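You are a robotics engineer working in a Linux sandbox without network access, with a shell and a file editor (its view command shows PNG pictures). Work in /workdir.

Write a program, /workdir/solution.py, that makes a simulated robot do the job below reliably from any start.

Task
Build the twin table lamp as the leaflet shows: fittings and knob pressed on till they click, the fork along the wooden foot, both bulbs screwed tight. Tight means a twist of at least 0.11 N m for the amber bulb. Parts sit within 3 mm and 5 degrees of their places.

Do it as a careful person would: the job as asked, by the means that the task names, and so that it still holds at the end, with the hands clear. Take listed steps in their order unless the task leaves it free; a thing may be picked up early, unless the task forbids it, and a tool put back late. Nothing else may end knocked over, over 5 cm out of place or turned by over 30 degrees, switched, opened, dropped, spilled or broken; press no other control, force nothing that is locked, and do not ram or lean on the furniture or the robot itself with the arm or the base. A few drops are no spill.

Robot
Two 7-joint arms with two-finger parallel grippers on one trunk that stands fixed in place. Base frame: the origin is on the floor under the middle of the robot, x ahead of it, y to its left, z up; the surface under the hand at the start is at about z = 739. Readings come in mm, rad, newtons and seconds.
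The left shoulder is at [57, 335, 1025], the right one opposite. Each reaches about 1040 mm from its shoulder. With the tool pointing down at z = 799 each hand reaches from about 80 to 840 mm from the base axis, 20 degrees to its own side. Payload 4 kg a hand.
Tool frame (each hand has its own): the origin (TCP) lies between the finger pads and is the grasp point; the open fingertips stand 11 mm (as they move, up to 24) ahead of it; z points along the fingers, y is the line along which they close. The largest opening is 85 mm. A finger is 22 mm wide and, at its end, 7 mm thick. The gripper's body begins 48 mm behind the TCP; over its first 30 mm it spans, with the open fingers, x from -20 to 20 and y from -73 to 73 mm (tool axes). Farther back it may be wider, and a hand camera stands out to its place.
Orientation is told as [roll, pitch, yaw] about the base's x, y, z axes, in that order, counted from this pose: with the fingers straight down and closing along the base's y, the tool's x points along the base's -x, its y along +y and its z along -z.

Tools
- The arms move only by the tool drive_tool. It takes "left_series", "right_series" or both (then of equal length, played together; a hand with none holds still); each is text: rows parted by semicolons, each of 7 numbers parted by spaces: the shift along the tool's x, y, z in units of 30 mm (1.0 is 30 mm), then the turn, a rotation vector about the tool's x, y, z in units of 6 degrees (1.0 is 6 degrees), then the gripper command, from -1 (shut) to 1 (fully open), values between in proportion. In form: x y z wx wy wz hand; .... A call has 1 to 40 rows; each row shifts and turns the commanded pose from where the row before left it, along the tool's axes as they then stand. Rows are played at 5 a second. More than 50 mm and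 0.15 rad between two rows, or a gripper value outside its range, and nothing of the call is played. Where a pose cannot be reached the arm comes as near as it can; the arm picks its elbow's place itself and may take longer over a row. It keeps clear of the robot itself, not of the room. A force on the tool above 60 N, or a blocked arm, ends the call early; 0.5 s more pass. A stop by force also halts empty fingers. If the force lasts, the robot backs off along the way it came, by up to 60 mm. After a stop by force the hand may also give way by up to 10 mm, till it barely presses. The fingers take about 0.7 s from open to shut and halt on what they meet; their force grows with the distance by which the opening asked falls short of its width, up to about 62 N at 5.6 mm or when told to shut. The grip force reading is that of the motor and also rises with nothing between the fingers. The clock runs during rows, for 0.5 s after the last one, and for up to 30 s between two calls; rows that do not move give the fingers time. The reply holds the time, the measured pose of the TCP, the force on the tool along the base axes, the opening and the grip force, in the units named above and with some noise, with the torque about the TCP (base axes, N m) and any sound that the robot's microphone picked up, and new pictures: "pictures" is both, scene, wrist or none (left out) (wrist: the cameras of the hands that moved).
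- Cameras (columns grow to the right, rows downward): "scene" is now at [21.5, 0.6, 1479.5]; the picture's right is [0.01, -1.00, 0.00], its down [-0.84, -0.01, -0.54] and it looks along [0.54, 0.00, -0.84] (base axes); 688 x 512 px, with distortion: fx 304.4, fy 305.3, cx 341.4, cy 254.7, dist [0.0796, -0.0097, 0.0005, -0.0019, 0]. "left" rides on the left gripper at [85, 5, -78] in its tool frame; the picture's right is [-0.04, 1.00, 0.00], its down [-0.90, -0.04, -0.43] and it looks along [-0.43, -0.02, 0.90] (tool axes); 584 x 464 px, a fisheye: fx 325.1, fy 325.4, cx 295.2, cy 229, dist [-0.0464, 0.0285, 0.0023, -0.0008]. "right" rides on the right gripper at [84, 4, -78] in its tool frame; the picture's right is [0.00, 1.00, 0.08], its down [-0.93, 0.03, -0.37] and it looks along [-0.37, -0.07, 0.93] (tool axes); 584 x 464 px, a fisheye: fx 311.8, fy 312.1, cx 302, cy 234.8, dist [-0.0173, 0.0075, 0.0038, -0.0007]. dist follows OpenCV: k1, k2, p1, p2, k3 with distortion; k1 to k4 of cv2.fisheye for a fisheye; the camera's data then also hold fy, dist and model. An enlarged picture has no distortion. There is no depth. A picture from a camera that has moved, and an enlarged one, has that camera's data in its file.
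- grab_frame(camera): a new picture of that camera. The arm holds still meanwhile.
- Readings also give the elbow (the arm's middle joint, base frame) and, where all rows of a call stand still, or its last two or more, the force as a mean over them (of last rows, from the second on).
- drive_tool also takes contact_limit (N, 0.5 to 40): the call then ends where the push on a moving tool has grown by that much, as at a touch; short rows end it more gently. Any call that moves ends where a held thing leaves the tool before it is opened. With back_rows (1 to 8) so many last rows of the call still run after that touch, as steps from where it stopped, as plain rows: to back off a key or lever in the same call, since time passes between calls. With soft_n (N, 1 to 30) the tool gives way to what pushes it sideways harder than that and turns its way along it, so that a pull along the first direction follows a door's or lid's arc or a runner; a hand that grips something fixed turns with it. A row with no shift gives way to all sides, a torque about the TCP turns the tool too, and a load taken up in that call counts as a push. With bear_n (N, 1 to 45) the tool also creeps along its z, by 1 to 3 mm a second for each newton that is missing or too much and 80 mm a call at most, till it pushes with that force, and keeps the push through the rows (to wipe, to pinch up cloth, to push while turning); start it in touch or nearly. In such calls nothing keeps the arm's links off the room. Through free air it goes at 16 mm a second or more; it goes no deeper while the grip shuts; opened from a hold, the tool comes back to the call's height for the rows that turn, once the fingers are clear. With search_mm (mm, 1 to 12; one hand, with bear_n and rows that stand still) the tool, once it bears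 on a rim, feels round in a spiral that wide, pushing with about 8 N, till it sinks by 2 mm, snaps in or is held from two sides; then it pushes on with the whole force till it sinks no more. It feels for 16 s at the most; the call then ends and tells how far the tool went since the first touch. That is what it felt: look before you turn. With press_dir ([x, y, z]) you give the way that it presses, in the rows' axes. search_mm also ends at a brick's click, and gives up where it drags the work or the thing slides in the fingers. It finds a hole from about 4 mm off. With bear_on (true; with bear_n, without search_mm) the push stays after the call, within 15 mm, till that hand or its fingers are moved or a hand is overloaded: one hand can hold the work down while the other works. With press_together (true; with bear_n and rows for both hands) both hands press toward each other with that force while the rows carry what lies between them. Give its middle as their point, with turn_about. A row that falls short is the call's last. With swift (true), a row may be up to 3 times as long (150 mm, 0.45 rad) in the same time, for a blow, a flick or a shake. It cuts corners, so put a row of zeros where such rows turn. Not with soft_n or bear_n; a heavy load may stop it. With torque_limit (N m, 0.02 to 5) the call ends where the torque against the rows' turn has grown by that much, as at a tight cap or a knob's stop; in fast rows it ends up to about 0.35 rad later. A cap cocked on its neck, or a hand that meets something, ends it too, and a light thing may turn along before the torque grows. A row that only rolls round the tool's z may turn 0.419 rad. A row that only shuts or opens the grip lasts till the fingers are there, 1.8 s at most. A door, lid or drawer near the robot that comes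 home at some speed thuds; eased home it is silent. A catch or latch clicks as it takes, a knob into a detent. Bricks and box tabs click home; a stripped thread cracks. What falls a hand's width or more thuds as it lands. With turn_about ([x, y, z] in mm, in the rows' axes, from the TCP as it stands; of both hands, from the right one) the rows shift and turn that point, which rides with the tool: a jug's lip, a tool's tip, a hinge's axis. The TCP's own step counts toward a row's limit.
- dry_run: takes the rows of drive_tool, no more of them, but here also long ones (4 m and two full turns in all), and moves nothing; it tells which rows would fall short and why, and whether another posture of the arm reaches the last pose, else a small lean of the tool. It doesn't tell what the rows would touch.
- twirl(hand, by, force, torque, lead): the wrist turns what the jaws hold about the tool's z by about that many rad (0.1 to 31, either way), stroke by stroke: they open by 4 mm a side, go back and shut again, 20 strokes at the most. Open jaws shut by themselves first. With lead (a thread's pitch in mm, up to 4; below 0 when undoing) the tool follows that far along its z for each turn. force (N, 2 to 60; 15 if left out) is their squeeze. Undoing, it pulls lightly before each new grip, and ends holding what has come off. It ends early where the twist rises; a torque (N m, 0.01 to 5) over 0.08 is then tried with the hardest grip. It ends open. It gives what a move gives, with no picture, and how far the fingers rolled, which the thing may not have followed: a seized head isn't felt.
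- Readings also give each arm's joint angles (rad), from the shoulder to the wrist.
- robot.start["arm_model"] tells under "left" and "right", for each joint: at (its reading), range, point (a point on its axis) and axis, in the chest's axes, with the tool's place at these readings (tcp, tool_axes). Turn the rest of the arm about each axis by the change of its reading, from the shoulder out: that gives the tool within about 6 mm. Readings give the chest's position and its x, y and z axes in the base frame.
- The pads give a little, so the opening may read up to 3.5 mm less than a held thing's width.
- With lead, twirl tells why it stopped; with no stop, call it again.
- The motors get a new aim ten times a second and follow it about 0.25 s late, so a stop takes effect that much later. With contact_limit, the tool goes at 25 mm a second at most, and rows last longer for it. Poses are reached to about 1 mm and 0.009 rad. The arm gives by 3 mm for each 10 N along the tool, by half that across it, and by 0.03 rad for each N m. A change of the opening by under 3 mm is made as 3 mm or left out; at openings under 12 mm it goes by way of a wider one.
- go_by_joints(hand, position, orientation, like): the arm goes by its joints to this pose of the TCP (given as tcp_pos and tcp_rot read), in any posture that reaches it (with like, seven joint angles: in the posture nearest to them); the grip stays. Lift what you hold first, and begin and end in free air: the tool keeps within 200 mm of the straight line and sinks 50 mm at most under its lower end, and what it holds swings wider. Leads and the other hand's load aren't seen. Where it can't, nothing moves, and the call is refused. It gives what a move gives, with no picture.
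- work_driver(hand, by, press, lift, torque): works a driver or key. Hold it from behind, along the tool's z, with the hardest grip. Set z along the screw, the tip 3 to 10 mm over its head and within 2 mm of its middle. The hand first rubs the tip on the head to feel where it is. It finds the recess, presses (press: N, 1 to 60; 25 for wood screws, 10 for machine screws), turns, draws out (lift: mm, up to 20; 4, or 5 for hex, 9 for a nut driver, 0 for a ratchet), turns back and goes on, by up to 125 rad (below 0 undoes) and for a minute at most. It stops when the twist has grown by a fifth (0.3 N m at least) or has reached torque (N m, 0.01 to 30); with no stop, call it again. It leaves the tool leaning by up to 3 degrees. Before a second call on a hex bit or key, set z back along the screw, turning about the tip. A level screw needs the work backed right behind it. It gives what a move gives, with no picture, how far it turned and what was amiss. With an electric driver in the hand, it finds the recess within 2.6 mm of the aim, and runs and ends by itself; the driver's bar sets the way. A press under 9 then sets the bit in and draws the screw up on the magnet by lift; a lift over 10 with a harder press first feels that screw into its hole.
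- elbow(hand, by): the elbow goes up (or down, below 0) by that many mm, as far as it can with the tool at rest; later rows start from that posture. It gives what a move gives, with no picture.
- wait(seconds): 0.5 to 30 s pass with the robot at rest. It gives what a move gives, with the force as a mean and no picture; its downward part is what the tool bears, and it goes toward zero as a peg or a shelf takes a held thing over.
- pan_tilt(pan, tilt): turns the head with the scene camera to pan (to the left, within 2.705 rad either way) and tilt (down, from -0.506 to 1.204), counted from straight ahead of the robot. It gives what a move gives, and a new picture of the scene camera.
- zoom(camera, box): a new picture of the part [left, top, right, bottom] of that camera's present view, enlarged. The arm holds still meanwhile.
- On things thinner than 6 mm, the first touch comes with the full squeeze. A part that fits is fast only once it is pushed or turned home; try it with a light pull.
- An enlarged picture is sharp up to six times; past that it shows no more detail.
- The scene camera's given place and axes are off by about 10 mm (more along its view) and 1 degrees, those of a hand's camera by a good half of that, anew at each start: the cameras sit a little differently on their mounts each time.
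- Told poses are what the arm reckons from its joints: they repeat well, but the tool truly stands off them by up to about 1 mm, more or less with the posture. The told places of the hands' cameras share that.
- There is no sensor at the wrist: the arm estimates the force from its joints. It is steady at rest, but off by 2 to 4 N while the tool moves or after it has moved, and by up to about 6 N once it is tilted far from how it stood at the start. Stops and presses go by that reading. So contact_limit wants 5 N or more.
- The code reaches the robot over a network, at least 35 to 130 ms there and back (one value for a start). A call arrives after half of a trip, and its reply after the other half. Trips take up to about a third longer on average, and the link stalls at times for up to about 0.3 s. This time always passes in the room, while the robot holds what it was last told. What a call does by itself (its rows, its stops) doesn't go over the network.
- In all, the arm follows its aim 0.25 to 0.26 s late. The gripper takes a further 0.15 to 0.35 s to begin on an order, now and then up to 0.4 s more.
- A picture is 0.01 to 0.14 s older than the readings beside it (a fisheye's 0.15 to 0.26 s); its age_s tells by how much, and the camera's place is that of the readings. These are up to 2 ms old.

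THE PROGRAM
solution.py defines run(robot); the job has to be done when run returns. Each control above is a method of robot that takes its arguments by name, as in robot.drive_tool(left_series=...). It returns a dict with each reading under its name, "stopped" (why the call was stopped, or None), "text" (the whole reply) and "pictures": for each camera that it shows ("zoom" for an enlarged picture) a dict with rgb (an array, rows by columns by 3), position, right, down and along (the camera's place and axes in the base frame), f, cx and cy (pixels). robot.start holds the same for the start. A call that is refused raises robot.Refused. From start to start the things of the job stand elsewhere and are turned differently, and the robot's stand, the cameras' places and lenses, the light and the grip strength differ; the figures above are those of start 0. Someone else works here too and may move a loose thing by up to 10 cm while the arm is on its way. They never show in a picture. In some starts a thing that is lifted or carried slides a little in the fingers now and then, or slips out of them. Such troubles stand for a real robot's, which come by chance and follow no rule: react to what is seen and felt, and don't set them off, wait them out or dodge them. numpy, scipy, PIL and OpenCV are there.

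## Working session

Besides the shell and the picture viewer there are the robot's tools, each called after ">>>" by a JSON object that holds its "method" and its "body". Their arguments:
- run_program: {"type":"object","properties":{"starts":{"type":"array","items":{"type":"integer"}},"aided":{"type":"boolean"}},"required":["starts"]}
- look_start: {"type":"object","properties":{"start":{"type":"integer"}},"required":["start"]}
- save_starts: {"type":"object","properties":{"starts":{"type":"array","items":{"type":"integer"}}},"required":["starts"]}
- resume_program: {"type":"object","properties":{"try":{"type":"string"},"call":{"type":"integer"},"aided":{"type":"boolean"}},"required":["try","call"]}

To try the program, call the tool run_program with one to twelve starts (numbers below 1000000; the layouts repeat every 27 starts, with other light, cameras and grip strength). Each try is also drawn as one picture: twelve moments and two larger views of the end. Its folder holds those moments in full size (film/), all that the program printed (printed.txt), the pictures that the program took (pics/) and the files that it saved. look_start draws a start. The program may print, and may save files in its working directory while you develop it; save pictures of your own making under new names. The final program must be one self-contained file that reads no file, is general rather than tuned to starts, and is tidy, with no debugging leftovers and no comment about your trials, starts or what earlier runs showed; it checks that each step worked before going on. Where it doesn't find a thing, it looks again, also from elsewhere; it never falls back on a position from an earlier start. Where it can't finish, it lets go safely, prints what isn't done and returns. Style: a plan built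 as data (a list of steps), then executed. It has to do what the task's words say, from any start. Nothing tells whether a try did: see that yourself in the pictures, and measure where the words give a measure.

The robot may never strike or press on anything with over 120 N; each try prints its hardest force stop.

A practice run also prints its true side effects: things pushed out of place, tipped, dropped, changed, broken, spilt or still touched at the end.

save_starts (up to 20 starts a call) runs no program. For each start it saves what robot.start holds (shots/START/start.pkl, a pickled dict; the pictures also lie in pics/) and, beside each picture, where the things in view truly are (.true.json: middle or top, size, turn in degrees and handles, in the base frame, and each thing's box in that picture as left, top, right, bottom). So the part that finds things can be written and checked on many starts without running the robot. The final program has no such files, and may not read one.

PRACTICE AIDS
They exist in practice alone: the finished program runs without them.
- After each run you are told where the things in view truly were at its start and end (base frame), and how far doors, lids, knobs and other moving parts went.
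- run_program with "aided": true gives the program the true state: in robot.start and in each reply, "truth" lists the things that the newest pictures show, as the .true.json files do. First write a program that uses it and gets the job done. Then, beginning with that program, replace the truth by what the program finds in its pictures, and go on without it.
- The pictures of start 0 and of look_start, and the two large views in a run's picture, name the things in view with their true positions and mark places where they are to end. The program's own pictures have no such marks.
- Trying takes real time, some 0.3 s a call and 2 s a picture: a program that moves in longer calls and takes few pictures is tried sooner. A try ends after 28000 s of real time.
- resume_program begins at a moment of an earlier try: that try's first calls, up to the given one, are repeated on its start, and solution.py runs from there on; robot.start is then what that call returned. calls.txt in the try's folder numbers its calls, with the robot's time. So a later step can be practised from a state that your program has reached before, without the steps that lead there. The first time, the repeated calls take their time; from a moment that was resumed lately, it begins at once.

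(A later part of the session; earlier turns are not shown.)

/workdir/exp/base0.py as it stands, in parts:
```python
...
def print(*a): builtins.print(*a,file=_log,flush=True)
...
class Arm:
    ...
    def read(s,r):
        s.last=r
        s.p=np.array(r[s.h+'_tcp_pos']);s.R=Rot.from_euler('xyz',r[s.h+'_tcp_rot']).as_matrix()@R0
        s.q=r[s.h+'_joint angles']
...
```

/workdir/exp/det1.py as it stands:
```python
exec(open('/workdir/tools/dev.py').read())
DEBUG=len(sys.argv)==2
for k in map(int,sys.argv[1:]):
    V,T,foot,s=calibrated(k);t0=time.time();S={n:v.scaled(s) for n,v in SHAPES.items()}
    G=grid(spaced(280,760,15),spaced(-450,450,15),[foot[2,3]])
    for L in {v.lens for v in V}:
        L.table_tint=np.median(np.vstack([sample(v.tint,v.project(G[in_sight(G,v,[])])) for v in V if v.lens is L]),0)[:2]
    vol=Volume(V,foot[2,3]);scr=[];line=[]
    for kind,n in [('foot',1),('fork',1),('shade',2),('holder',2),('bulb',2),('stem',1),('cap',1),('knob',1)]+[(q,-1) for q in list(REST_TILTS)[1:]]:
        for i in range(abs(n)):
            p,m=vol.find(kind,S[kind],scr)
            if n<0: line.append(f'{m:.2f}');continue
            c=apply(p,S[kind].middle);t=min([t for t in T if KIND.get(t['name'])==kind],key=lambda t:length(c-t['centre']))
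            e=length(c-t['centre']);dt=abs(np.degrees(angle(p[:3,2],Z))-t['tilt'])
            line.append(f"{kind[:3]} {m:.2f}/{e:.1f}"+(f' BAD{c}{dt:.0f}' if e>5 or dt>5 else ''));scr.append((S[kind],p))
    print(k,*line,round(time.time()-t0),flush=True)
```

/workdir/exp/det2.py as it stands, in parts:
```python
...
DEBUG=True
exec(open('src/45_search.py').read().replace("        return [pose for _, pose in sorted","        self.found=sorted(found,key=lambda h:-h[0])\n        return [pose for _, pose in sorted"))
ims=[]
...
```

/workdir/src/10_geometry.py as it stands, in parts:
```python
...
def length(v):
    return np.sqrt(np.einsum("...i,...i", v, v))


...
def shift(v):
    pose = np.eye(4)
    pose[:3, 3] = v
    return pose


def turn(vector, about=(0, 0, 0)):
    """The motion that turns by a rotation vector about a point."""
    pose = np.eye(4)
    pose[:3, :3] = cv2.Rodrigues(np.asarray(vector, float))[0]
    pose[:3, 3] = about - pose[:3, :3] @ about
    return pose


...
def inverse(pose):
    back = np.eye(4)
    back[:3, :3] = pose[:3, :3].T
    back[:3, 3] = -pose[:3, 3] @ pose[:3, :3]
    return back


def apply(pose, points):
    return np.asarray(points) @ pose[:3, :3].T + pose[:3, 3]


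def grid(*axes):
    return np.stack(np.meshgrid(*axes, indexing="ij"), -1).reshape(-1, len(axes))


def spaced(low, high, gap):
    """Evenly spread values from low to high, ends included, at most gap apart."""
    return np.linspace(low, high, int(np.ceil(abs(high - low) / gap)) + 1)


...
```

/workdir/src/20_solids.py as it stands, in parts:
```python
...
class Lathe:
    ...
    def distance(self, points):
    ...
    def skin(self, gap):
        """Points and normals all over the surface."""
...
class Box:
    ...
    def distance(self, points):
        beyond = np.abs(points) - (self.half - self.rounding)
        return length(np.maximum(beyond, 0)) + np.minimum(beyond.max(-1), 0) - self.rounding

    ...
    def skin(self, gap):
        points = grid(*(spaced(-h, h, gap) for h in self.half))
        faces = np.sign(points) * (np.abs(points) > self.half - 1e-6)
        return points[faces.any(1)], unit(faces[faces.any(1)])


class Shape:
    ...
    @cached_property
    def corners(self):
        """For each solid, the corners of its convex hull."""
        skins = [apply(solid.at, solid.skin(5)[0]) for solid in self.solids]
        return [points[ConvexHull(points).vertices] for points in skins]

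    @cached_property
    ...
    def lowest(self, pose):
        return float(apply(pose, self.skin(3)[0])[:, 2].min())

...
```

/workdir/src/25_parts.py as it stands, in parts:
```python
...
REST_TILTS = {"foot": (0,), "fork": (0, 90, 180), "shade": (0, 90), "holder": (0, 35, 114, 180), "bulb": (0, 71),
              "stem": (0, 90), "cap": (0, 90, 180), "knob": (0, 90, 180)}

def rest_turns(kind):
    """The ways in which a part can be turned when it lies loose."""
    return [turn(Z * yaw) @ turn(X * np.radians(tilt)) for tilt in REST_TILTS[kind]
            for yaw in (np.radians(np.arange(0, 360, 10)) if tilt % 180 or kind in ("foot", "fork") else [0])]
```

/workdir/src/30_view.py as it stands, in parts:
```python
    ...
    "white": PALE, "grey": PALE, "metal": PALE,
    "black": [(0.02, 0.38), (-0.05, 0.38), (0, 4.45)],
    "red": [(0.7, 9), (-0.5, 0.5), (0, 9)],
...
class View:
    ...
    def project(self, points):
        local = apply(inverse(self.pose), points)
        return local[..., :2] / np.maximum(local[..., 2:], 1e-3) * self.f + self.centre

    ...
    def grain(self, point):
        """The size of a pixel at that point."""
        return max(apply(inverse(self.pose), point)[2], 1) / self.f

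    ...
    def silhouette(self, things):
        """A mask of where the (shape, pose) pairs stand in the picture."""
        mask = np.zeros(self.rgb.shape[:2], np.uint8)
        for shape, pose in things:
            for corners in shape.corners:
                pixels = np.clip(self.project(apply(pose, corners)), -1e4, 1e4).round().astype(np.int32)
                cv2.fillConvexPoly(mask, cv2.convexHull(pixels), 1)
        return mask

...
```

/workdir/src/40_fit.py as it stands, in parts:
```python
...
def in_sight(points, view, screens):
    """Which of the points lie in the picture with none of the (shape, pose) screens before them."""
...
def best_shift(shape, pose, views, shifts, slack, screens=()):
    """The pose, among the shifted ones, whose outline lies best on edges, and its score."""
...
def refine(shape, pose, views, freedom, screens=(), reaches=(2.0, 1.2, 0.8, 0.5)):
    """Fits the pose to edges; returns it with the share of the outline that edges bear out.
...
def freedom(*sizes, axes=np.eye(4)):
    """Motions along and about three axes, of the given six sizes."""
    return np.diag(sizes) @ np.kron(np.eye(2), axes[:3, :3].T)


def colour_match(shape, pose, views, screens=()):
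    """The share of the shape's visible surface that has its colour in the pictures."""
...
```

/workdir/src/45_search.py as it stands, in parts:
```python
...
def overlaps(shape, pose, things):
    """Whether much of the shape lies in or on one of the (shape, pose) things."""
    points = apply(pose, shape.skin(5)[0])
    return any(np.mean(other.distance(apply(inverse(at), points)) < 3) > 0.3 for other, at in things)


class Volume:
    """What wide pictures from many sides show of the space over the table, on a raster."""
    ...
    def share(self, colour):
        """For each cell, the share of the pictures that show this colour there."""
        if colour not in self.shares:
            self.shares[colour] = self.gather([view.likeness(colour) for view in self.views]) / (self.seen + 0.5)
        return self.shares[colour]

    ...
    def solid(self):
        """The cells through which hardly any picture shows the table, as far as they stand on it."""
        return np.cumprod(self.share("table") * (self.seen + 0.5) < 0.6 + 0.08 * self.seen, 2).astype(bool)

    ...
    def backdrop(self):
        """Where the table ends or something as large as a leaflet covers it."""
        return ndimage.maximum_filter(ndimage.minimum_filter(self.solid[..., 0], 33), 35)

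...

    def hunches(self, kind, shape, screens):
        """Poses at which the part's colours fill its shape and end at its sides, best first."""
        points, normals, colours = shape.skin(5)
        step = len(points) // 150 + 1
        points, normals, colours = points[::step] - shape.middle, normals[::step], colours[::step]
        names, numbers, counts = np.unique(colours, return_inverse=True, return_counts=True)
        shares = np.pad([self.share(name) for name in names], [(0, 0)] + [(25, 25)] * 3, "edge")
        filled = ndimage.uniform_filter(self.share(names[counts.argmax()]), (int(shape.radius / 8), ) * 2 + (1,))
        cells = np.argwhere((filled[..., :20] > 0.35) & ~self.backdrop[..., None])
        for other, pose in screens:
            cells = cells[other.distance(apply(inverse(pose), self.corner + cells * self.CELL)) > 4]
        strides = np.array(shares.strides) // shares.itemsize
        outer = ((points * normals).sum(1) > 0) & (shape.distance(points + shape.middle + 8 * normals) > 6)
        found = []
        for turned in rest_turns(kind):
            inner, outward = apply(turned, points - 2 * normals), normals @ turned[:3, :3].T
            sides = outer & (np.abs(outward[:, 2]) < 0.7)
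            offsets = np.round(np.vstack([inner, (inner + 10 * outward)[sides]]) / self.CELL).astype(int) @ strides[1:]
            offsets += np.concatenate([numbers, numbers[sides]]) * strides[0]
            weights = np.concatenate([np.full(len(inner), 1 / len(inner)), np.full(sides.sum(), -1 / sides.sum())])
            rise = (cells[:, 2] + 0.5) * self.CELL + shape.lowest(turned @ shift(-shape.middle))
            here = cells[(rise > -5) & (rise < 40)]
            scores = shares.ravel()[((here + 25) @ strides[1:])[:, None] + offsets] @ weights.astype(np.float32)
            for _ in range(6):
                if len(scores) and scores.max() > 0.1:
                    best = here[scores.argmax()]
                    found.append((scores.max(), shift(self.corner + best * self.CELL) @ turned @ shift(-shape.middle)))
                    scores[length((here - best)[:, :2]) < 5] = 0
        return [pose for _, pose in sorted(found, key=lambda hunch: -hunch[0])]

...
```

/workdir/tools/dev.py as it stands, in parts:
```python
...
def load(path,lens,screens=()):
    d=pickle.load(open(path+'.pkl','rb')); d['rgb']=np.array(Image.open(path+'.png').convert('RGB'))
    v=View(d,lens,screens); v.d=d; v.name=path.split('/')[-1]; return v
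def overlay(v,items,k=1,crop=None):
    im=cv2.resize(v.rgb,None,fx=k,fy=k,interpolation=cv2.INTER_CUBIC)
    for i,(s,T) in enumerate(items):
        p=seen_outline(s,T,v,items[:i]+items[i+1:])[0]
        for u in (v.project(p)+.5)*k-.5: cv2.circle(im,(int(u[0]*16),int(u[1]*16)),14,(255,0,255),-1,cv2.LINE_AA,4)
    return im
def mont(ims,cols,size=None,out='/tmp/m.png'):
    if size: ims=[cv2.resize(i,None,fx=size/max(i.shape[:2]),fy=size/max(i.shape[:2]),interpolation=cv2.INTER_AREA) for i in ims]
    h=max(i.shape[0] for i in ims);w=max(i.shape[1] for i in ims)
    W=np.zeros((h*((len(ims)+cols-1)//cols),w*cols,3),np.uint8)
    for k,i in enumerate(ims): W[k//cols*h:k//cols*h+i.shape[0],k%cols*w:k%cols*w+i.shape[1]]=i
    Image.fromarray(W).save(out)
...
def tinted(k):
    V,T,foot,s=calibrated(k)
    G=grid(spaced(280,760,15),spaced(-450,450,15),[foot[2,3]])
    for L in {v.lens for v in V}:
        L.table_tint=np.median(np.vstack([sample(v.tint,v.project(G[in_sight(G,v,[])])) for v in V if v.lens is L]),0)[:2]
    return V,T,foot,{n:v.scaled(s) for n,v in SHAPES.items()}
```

View /tmp/m.png

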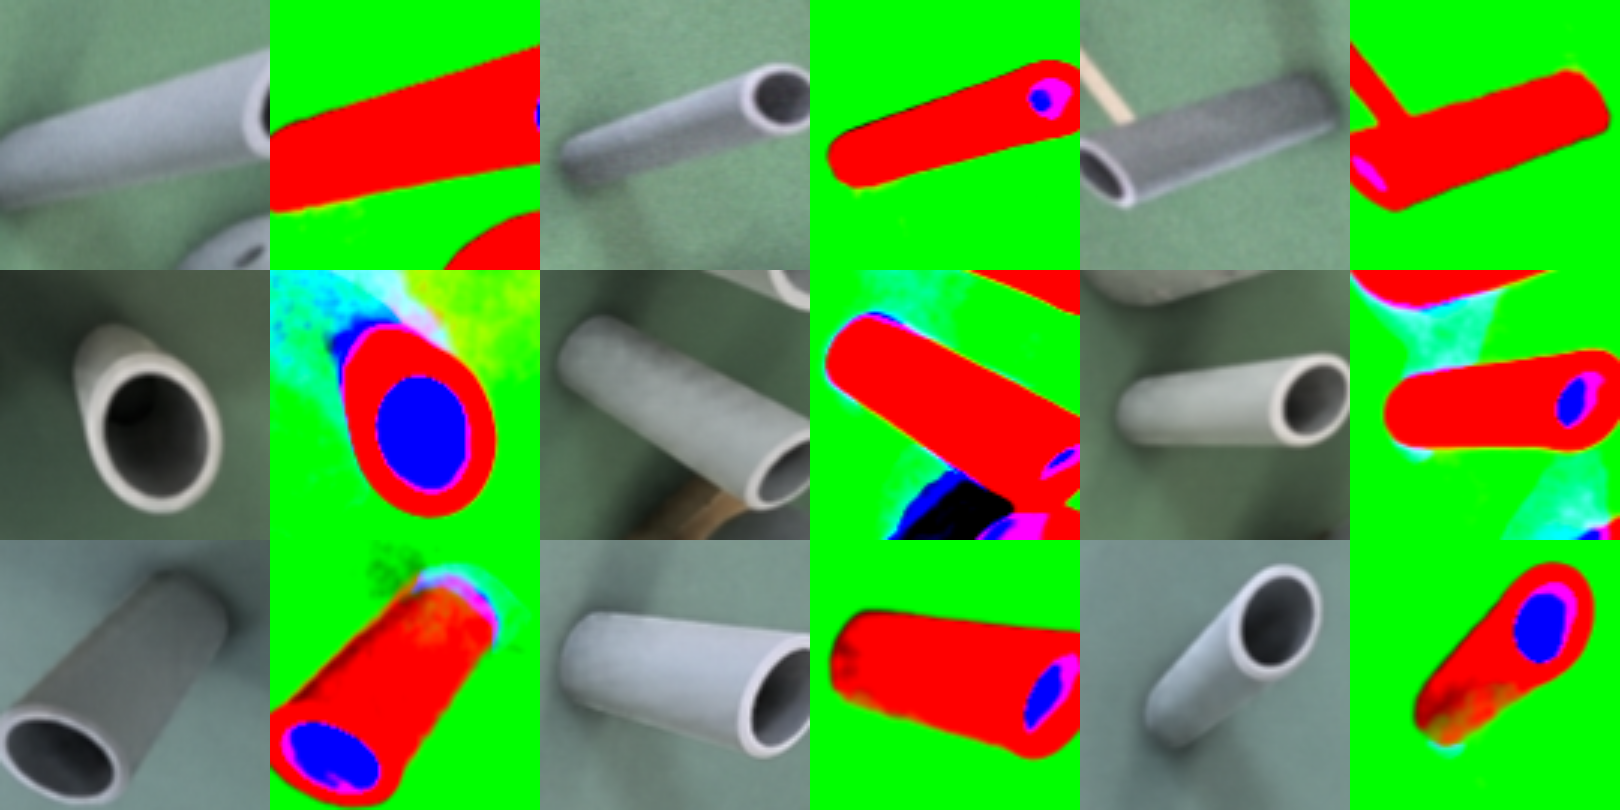

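```bash
cd /workdir && python3 - <<'E'
s=open('src/45_search.py').read()
a=s.index('    def hunches(')
s=s[:a]+'''    def hunches(self, shape, turns, screens):
        """Poses, turned in one of the given ways, at which the shape's colours fill it and end at its sides."""
        points, normals, colours = (values[::len(values) // 150 + 1] for values in shape.skin(5))
        outer = (((points - shape.middle) * normals).sum(1) > 0) & (shape.distance(points + 8 * normals) > 6)
        names, numbers, counts = np.unique(colours, return_inverse=True, return_counts=True)
        shares = np.pad([self.share(name) for name in names], [(0, 0)] + [(25, 25)] * 3, "edge")
        strides = np.array(shares.strides) // shares.itemsize
        filled = ndimage.uniform_filter(self.share(names[counts.argmax()]), (int(shape.radius / 8),) * 2 + (1,))
        cells = np.argwhere((filled > 0.35) & ~self.backdrop[..., None])
        rise = (cells[:, 2] + 0.5) * self.CELL + shape.lowest(turns[0] @ shift(-shape.middle))
        cells = cells[(rise > -4) & (rise < 40)]
        for other, pose in screens:
            cells = cells[other.distance(apply(inverse(pose), self.corner + cells * self.CELL)) > 4]
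        scores = np.zeros((len(cells), len(turns)))
        for column, turned in zip(scores.T, turns):
            for depth, weight, used in ((-2, 1.5, slice(None)), (8, -1, outer & (abs(normals @ turned[2, :3]) < 0.7))):
                steps = np.round(apply(turned, points - shape.middle + depth * normals) / self.CELL).astype(int)
                offsets = (np.column_stack([numbers, steps + 25]) @ strides)[used]
                column += weight * shares.ravel()[(cells @ strides[1:])[:, None] + offsets].mean(1)
        for _ in range(5):
            if scores.size and scores.max() > 0.4:
                best = scores.max(1).argmax()
                for way in np.argsort(-scores[best])[:4]:
                    yield shift(self.corner + cells[best] * self.CELL) @ turns[way] @ shift(-shape.middle)
                scores[length((cells - cells[best])[:, :2]) * self.CELL < 0.8 * shape.radius] = 0

    def find(self, kind, shape, screens):
        """The pose of one more part of this kind, and how well the pictures bear it out."""
        rough = []
        for tilt in REST_TILTS[kind]:
            for pose in self.hunches(shape, rest_turns(kind, tilt), screens):
                middle = apply(pose, shape.middle)
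                views = [view for view in self.views if in_sight(middle[None], view, screens)[0]]
                views = sorted(views, key=lambda view: length(view.eye - middle))[:8]
                if len(views) > 1 and not overlaps(shape, pose, screens):
                    rough.append((*best_shift(shape, pose, views, grid(*[spaced(-4, 4, 2)] * 3), 1.5), views))
        fits = [(None, 0.0)]
        for pose, _, views in sorted(rough, key=lambda fit: -fit[1])[:6]:
            pose, support = refine(shape, pose, views, freedom(3, 3, 3, 0, 0, 0.2), screens, (shape.radius / 20, 2, 1.2, 1))
            odd = (pose[2, 2] < -0.9) + (kind != "fork" and abs(shape.lowest(pose) - self.table) > 4)
            if not overlaps(shape, pose, screens):
                fits.append((pose, support * np.sqrt(colour_match(shape, pose, views, screens)) * 0.85 ** odd))
        return max(fits, key=lambda fit: fit[1])


'''
s=s.replace("odd = (pose[2, 2] < -0.9) +","odd = int(pose[2, 2] < -0.9) +")
open('src/45_search.py','w').write(s)
s=open('src/25_parts.py').read()
a=s.index('def rest_turns')
s=s[:a]+'''def rest_turns(kind, tilt):
    """The ways in which a part can be turned when it rests at that tilt."""
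    yaws = np.radians(np.arange(0, 360, 10)) if tilt % 180 or kind in ("foot", "fork") else [0]
    return [turn(Z * yaw) @ turn(X * np.radians(tilt)) for yaw in yaws]


'''
open('src/25_parts.py','w').write(s)
E
export OMP_NUM_THREADS=1; (timeout 570 python3 exp/det1.py 0 1 2 3 31 5 > /tmp/a.txt 2>&1 &  timeout 570 python3 exp/det1.py 6 7 8 9 10 11 > /tmp/b.txt 2>&1; wait); cat /tmp/a.txt /tmp/b.txt
```

```text
0 foo 0.71/1.8 for 0.48/2.7 sha 0.72/3.2 sha 0.58/1.4 hol 0.54/1.3 hol 0.46/2.9 bul 0.51/1.9 bul 0.51/3.6 ste 0.66/2.1 cap 0.41/1.8 kno 0.59/2.8 0.16 0.19 0.16 0.00 0.17 0.24 0.20 53
1 foo 0.74/1.9 for 0.76/1.3 sha 0.86/0.3 sha 0.63/0.8 hol 0.67/0.6 hol 0.57/0.8 bul 0.62/0.9 bul 0.56/2.9 ste 0.92/1.0 cap 0.53/0.4 kno 0.30/91.2 BAD[614.58 163.45 799.  ]90 0.19 0.27 0.24 0.00 0.19 0.00 0.21 56
2 foo 0.78/1.0 for 0.76/1.1 sha 0.74/2.1 sha 0.72/1.4 hol 0.76/1.0 hol 0.71/1.0 bul 0.65/1.4 bul 0.59/2.3 ste 0.70/1.2 cap 0.54/1.2 kno 0.63/2.3 0.19 0.27 0.21 0.00 0.28 0.00 0.25 63
3 foo 0.72/2.3 for 0.78/0.9 sha 0.87/1.2 sha 0.67/1.1 hol 0.71/1.0 hol 0.59/0.8 bul 0.65/1.0 bul 0.45/3.6 ste 0.78/1.0 cap 0.62/1.6 kno 0.83/0.4 0.22 0.25 0.13 0.00 0.26 0.26 0.20 57
31 foo 0.83/2.0 for 0.78/1.4 sha 0.77/1.1 sha 0.77/1.5 hol 0.60/1.4 hol 0.56/0.7 bul 0.75/1.4 bul 0.65/1.2 ste 0.83/0.7 cap 0.64/0.8 kno 0.68/1.5 0.15 0.17 0.23 0.32 0.21 0.00 0.24 52
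5 foo 0.62/1.8 for 0.73/1.7 sha 0.78/1.6 sha 0.72/1.0 hol 0.51/1.9 hol 0.47/1.3 bul 0.71/1.5 bul 0.59/0.5 ste 0.79/1.2 cap 0.46/2.3 kno 0.68/1.3 0.12 0.16 0.19 0.00 0.40 0.22 0.27 49
6 foo 0.72/3.0 for 0.66/1.6 sha 0.69/1.3 sha 0.64/1.9 hol 0.58/0.9 hol 0.53/1.0 bul 0.60/1.2 bul 0.49/1.1 ste 0.51/1.6 cap 0.41/1.2 kno 0.71/1.9 0.20 0.24 0.20 0.00 0.20 0.24 0.28 52
7 foo 0.81/1.9 for 0.69/1.4 sha 0.75/0.5 sha 0.73/0.5 hol 0.47/2.2 hol 0.40/1.5 bul 0.59/3.3 bul 0.47/3.0 ste 0.76/0.9 cap 0.62/2.1 kno 0.76/2.0 0.12 0.22 0.17 0.21 0.29 0.22 0.24 49
8 foo 0.77/1.2 for 0.80/0.2 sha 0.86/0.6 sha 0.80/1.4 hol 0.69/1.0 hol 0.64/1.2 bul 0.63/0.9 bul 0.60/1.8 ste 0.75/1.6 cap 0.50/1.3 kno 0.70/1.2 0.17 0.17 0.27 0.25 0.25 0.17 0.27 55
9 foo 0.64/3.8 for 0.58/0.9 sha 0.72/1.3 sha 0.63/3.6 hol 0.66/0.7 hol 0.55/1.4 bul 0.68/1.0 bul 0.57/2.0 ste 0.73/1.5 cap 0.49/1.8 kno 0.70/0.8 0.20 0.30 0.27 0.31 0.30 0.29 0.25 48
10 foo 0.77/2.8 for 0.74/1.0 sha 0.83/1.4 sha 0.71/0.8 hol 0.66/0.5 hol 0.61/0.5 bul 0.46/2.5 bul 0.45/1.9 ste 0.75/0.7 cap 0.49/1.7 kno 0.72/1.0 0.15 0.17 0.33 0.00 0.23 0.26 0.31 51
11 foo 0.68/2.6 for 0.57/1.5 sha 0.66/1.2 sha 0.52/2.5 hol 0.55/0.9 hol 0.48/0.5 bul 0.65/1.2 bul 0.62/1.7 ste 0.73/0.5 cap 0.57/1.0 kno 0.68/0.4 0.16 0.22 0.14 0.00 0.35 0.25 0.22 46
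```

```bash
cd /workdir && cat > exp/det2.py <<'E'
exec(open('/workdir/tools/dev.py').read())
ims=[]
for k,kind in ((1,'knob'),(7,'holder'),(0,'cap')):
    V,T,foot,S=tinted(k);vol=Volume(V,foot[2,3]);fits=pickle.load(open('exp/fits.pkl','rb'))[k]
    scr=[(S[n],p) for n,p in fits if n!=kind];p=[p for n,p in fits if n==kind][0];c=apply(p,S[kind].middle);print(c)
    vs=sorted(V,key=lambda v:length(v.eye-c)+1000*(not in_sight(c[None],v,scr)[0]))[:8]
    if k==1:
      for t in REST_TILTS[kind]:
        print(t,[(apply(h,S[kind].middle).round(),round(best_shift(S[kind],h,vs,grid(*[spaced(-4,4,2)]*3),1.5)[1],2)) for h in vol.hunches(S[kind],rest_turns(kind,t),scr)][:5])
    for v in vs[:6]:
        u=v.project(c);n=int(S[kind].radius*2.6/v.grain(c));ims.append(cv2.resize(cv2.getRectSubPix(overlay(v,[(S[kind],p)],4),(4*n,4*n),tuple(u*4+1.5)),(260,260)))
mont(ims,6)
E
OMP_NUM_THREADS=1 python3 exp/det2.py
```

```text
[615.33 240.18 751.73]
0 [(array([ 505., -255.,  780.]), np.float64(0.54)), (array([770., 225., 790.]), np.float64(0.18)), (array([615., 170., 790.]), np.float64(0.14)), (array([ 490., -260.,  750.]), np.float64(0.17)), (array([860., 295., 755.]), np.float64(0.09))]
90 [(array([610., 165., 795.]), np.float64(0.08)), (array([610., 165., 795.]), np.float64(0.07)), (array([610., 165., 795.]), np.float64(0.1)), (array([610., 165., 795.]), np.float64(0.05)), (array([325., 535., 795.]), np.float64(0.1))]
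180 [(array([770., 225., 790.]), np.float64(0.15)), (array([615., 170., 790.]), np.float64(0.14)), (array([ 505., -255.,  780.]), np.float64(0.51)), (array([ 490., -260.,  750.]), np.float64(0.16)), (array([860., 300., 750.]), np.float64(0.08))]
[ 715.77 -126.46  754.31]
[653.74 145.35 748.22]
```

View /tmp/m.png

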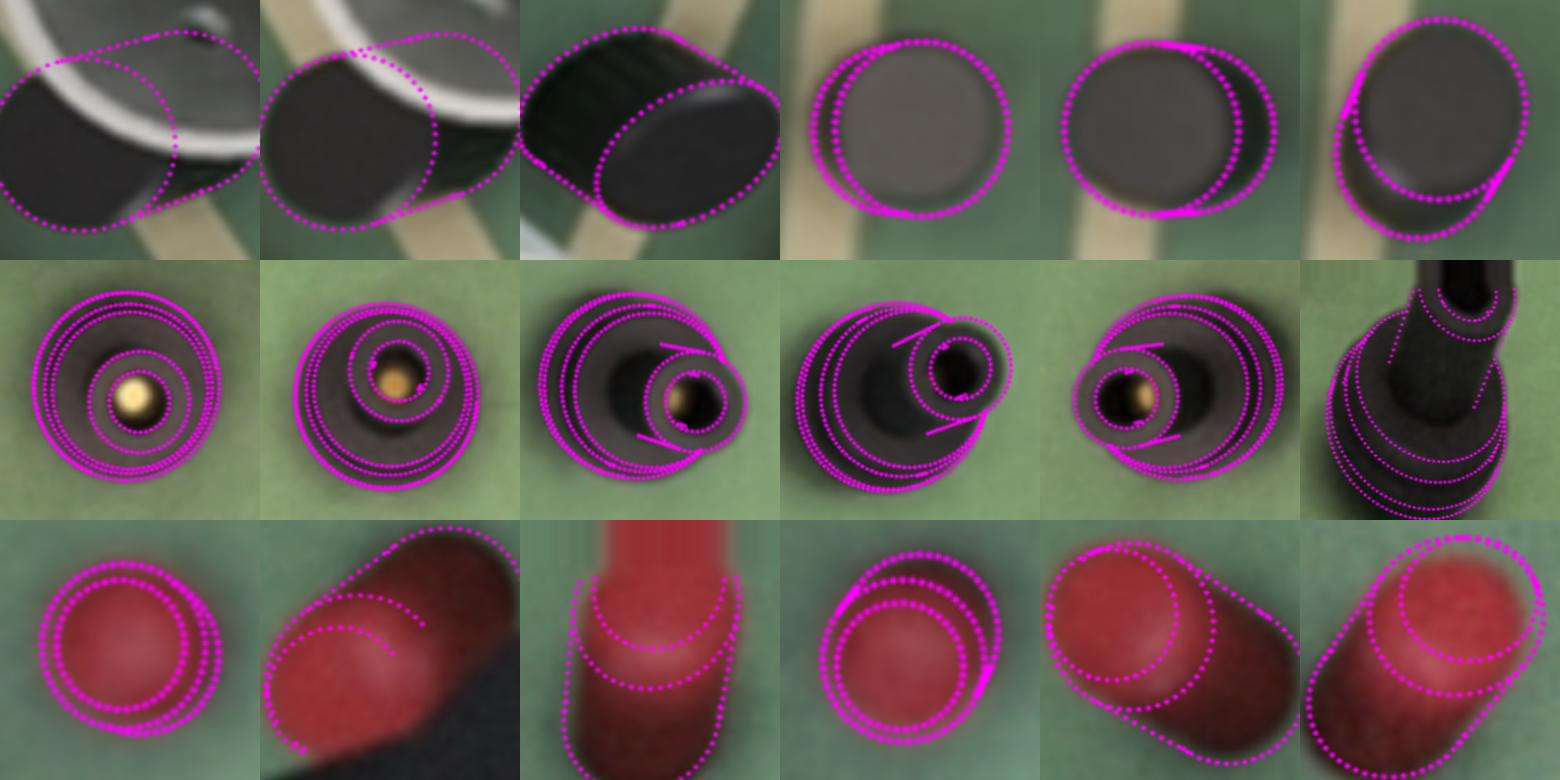

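```bash
cd /workdir && python3 - <<'E'
s=open('src/20_solids.py').read()
s=s.replace('''    def corners(self):
        """For each solid, the corners of its convex hull."""
        skins = [apply(solid.at, solid.skin(5)[0]) for solid in self.solids]
        return [points[ConvexHull(points).vertices] for points in skins]
''','''    def hulls(self):
        return [ConvexHull(apply(solid.at, solid.skin(5)[0])) for solid in self.solids]

    def encloses(self, points, margin):
        """Which of the points lie in one of the solids, its hollows included."""
        return np.any([(points @ hull.equations[:, :3].T + hull.equations[:, 3]).max(1) < margin
                       for hull in self.hulls], 0)
''')
open('src/20_solids.py','w').write(s)
s=open('src/30_view.py').read()
s=s.replace('''            for corners in shape.corners:
                pixels = np.clip(self.project(apply(pose, corners)), -1e4, 1e4).round().astype(np.int32)
''','''            for hull in shape.hulls:
                pixels = np.clip(self.project(apply(pose, hull.points[hull.vertices])), -1e4, 1e4).round().astype(np.int32)
''').replace('"black": [(0.02, 0.38), (-0.05, 0.38), (0, 4.45)]','"black": [(0.04, 0.38), (-0.05, 0.38), (0, 4.65)]')
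open('src/30_view.py','w').write(s)
s=open('src/45_search.py').read()
s=s.replace("np.mean(other.distance(apply(inverse(at), points)) < 3) > 0.3 for other, at in things)","other.encloses(apply(inverse(at), points), 2).mean() > 0.3 for other, at in things\n               if length(apply(at, other.middle) - points.mean(0)) < other.radius + shape.radius)")
s=s.replace('''            cells = cells[other.distance(apply(inverse(pose), self.corner + cells * self.CELL)) > 4]
''','''            local = apply(inverse(pose), self.corner + cells * self.CELL)
            taken = length(local - other.middle) < other.radius + 4
            taken[taken] = other.encloses(local[taken], 4)
            cells = cells[~taken]
''').replace("for _ in range(5):","for _ in range(5 if len(turns) > 1 else 10):")
s=s.replace("(shape.radius / 20, 2, 1.2, 1))","(shape.radius / 20, 2, 1.5, 1.2))")
open('src/45_search.py','w').write(s)
E
export OMP_NUM_THREADS=1; (timeout 570 python3 exp/det1.py 0 1 2 3 31 5 > /tmp/a.txt 2>&1 &  timeout 570 python3 exp/det1.py 6 7 8 9 10 11 > /tmp/b.txt 2>&1; wait); cat /tmp/a.txt /tmp/b.txt | sed 's#/[0-9.]*##g'
```

```text
0 foo 0.75 for 0.55 sha 0.79 sha 0.65 hol 0.62 hol 0.53 bul 0.56 bul 0.55 ste 0.73 cap 0.48 kno 0.69 0.19 0.25 0.25 0.16 0.27 0.28 0.23 58
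1 foo 0.79 for 0.79 sha 0.88 sha 0.71 hol 0.71 hol 0.63 bul 0.68 bul 0.60 ste 0.94 cap 0.61 kno 0.72 0.22 0.30 0.27 0.00 0.29 0.30 0.32 58
2 foo 0.80 for 0.79 sha 0.80 sha 0.78 hol 0.81 hol 0.77 bul 0.71 bul 0.65 ste 0.74 cap 0.61 kno 0.77 0.35 0.31 0.28 0.26 0.29 0.22 0.43 73
3 foo 0.76 for 0.81 sha 0.92 sha 0.77 hol 0.77 hol 0.68 bul 0.73 bul 0.49 ste 0.81 cap 0.67 kno 0.87 0.29 0.28 0.31 0.00 0.42 0.30 0.29 69
31 foo 0.85 for 0.82 sha 0.81 sha 0.78 hol 0.69 hol 0.66 bul 0.82 bul 0.72 ste 0.84 cap 0.69 kno 0.74 0.17 0.17 0.27 0.36 0.27 0.28 0.31 61
5 foo 0.64 for 0.76 sha 0.85 sha 0.76 hol 0.56 hol 0.53 bul 0.79 bul 0.65 ste 0.85 cap 0.54 kno 0.69 0.14 0.23 0.00 0.00 0.43 0.26 0.25 61
6 foo 0.75 for 0.72 sha 0.75 sha 0.74 hol 0.65 hol 0.62 bul 0.66 bul 0.55 ste 0.58 cap 0.47 kno 0.77 0.24 0.27 0.27 0.28 0.21 0.31 0.26 55
7 foo 0.84 for 0.74 sha 0.80 sha 0.79 hol 0.56 hol 0.51 bul 0.68 bul 0.55 ste 0.80 cap 0.70 kno 0.83 0.16 0.26 0.18 0.28 0.31 0.26 0.34 51
8 foo 0.80 for 0.83 sha 0.88 sha 0.81 hol 0.76 hol 0.70 bul 0.71 bul 0.68 ste 0.80 cap 0.57 kno 0.79 0.19 0.19 0.29 0.32 0.29 0.26 0.21 60
9 foo 0.67 for 0.64 sha 0.77 sha 0.68 hol 0.72 hol 0.63 bul 0.76 bul 0.61 ste 0.78 cap 0.56 kno 0.79 0.24 0.34 0.35 0.38 0.34 0.33 0.32 54
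10 foo 0.80 for 0.78 sha 0.88 sha 0.74 hol 0.72 hol 0.67 bul 0.51 bul 0.52 ste 0.77 cap 0.55 kno 0.73 0.17 0.19 0.27 0.00 0.33 0.31 0.35 62
11 foo 0.74 for 0.63 sha 0.73 sha 0.59 hol 0.62 hol 0.57 bul 0.72 bul 0.68 ste 0.79 cap 0.66 kno 0.72 0.18 0.24 0.29 0.00 0.37 0.23 0.26 57
```

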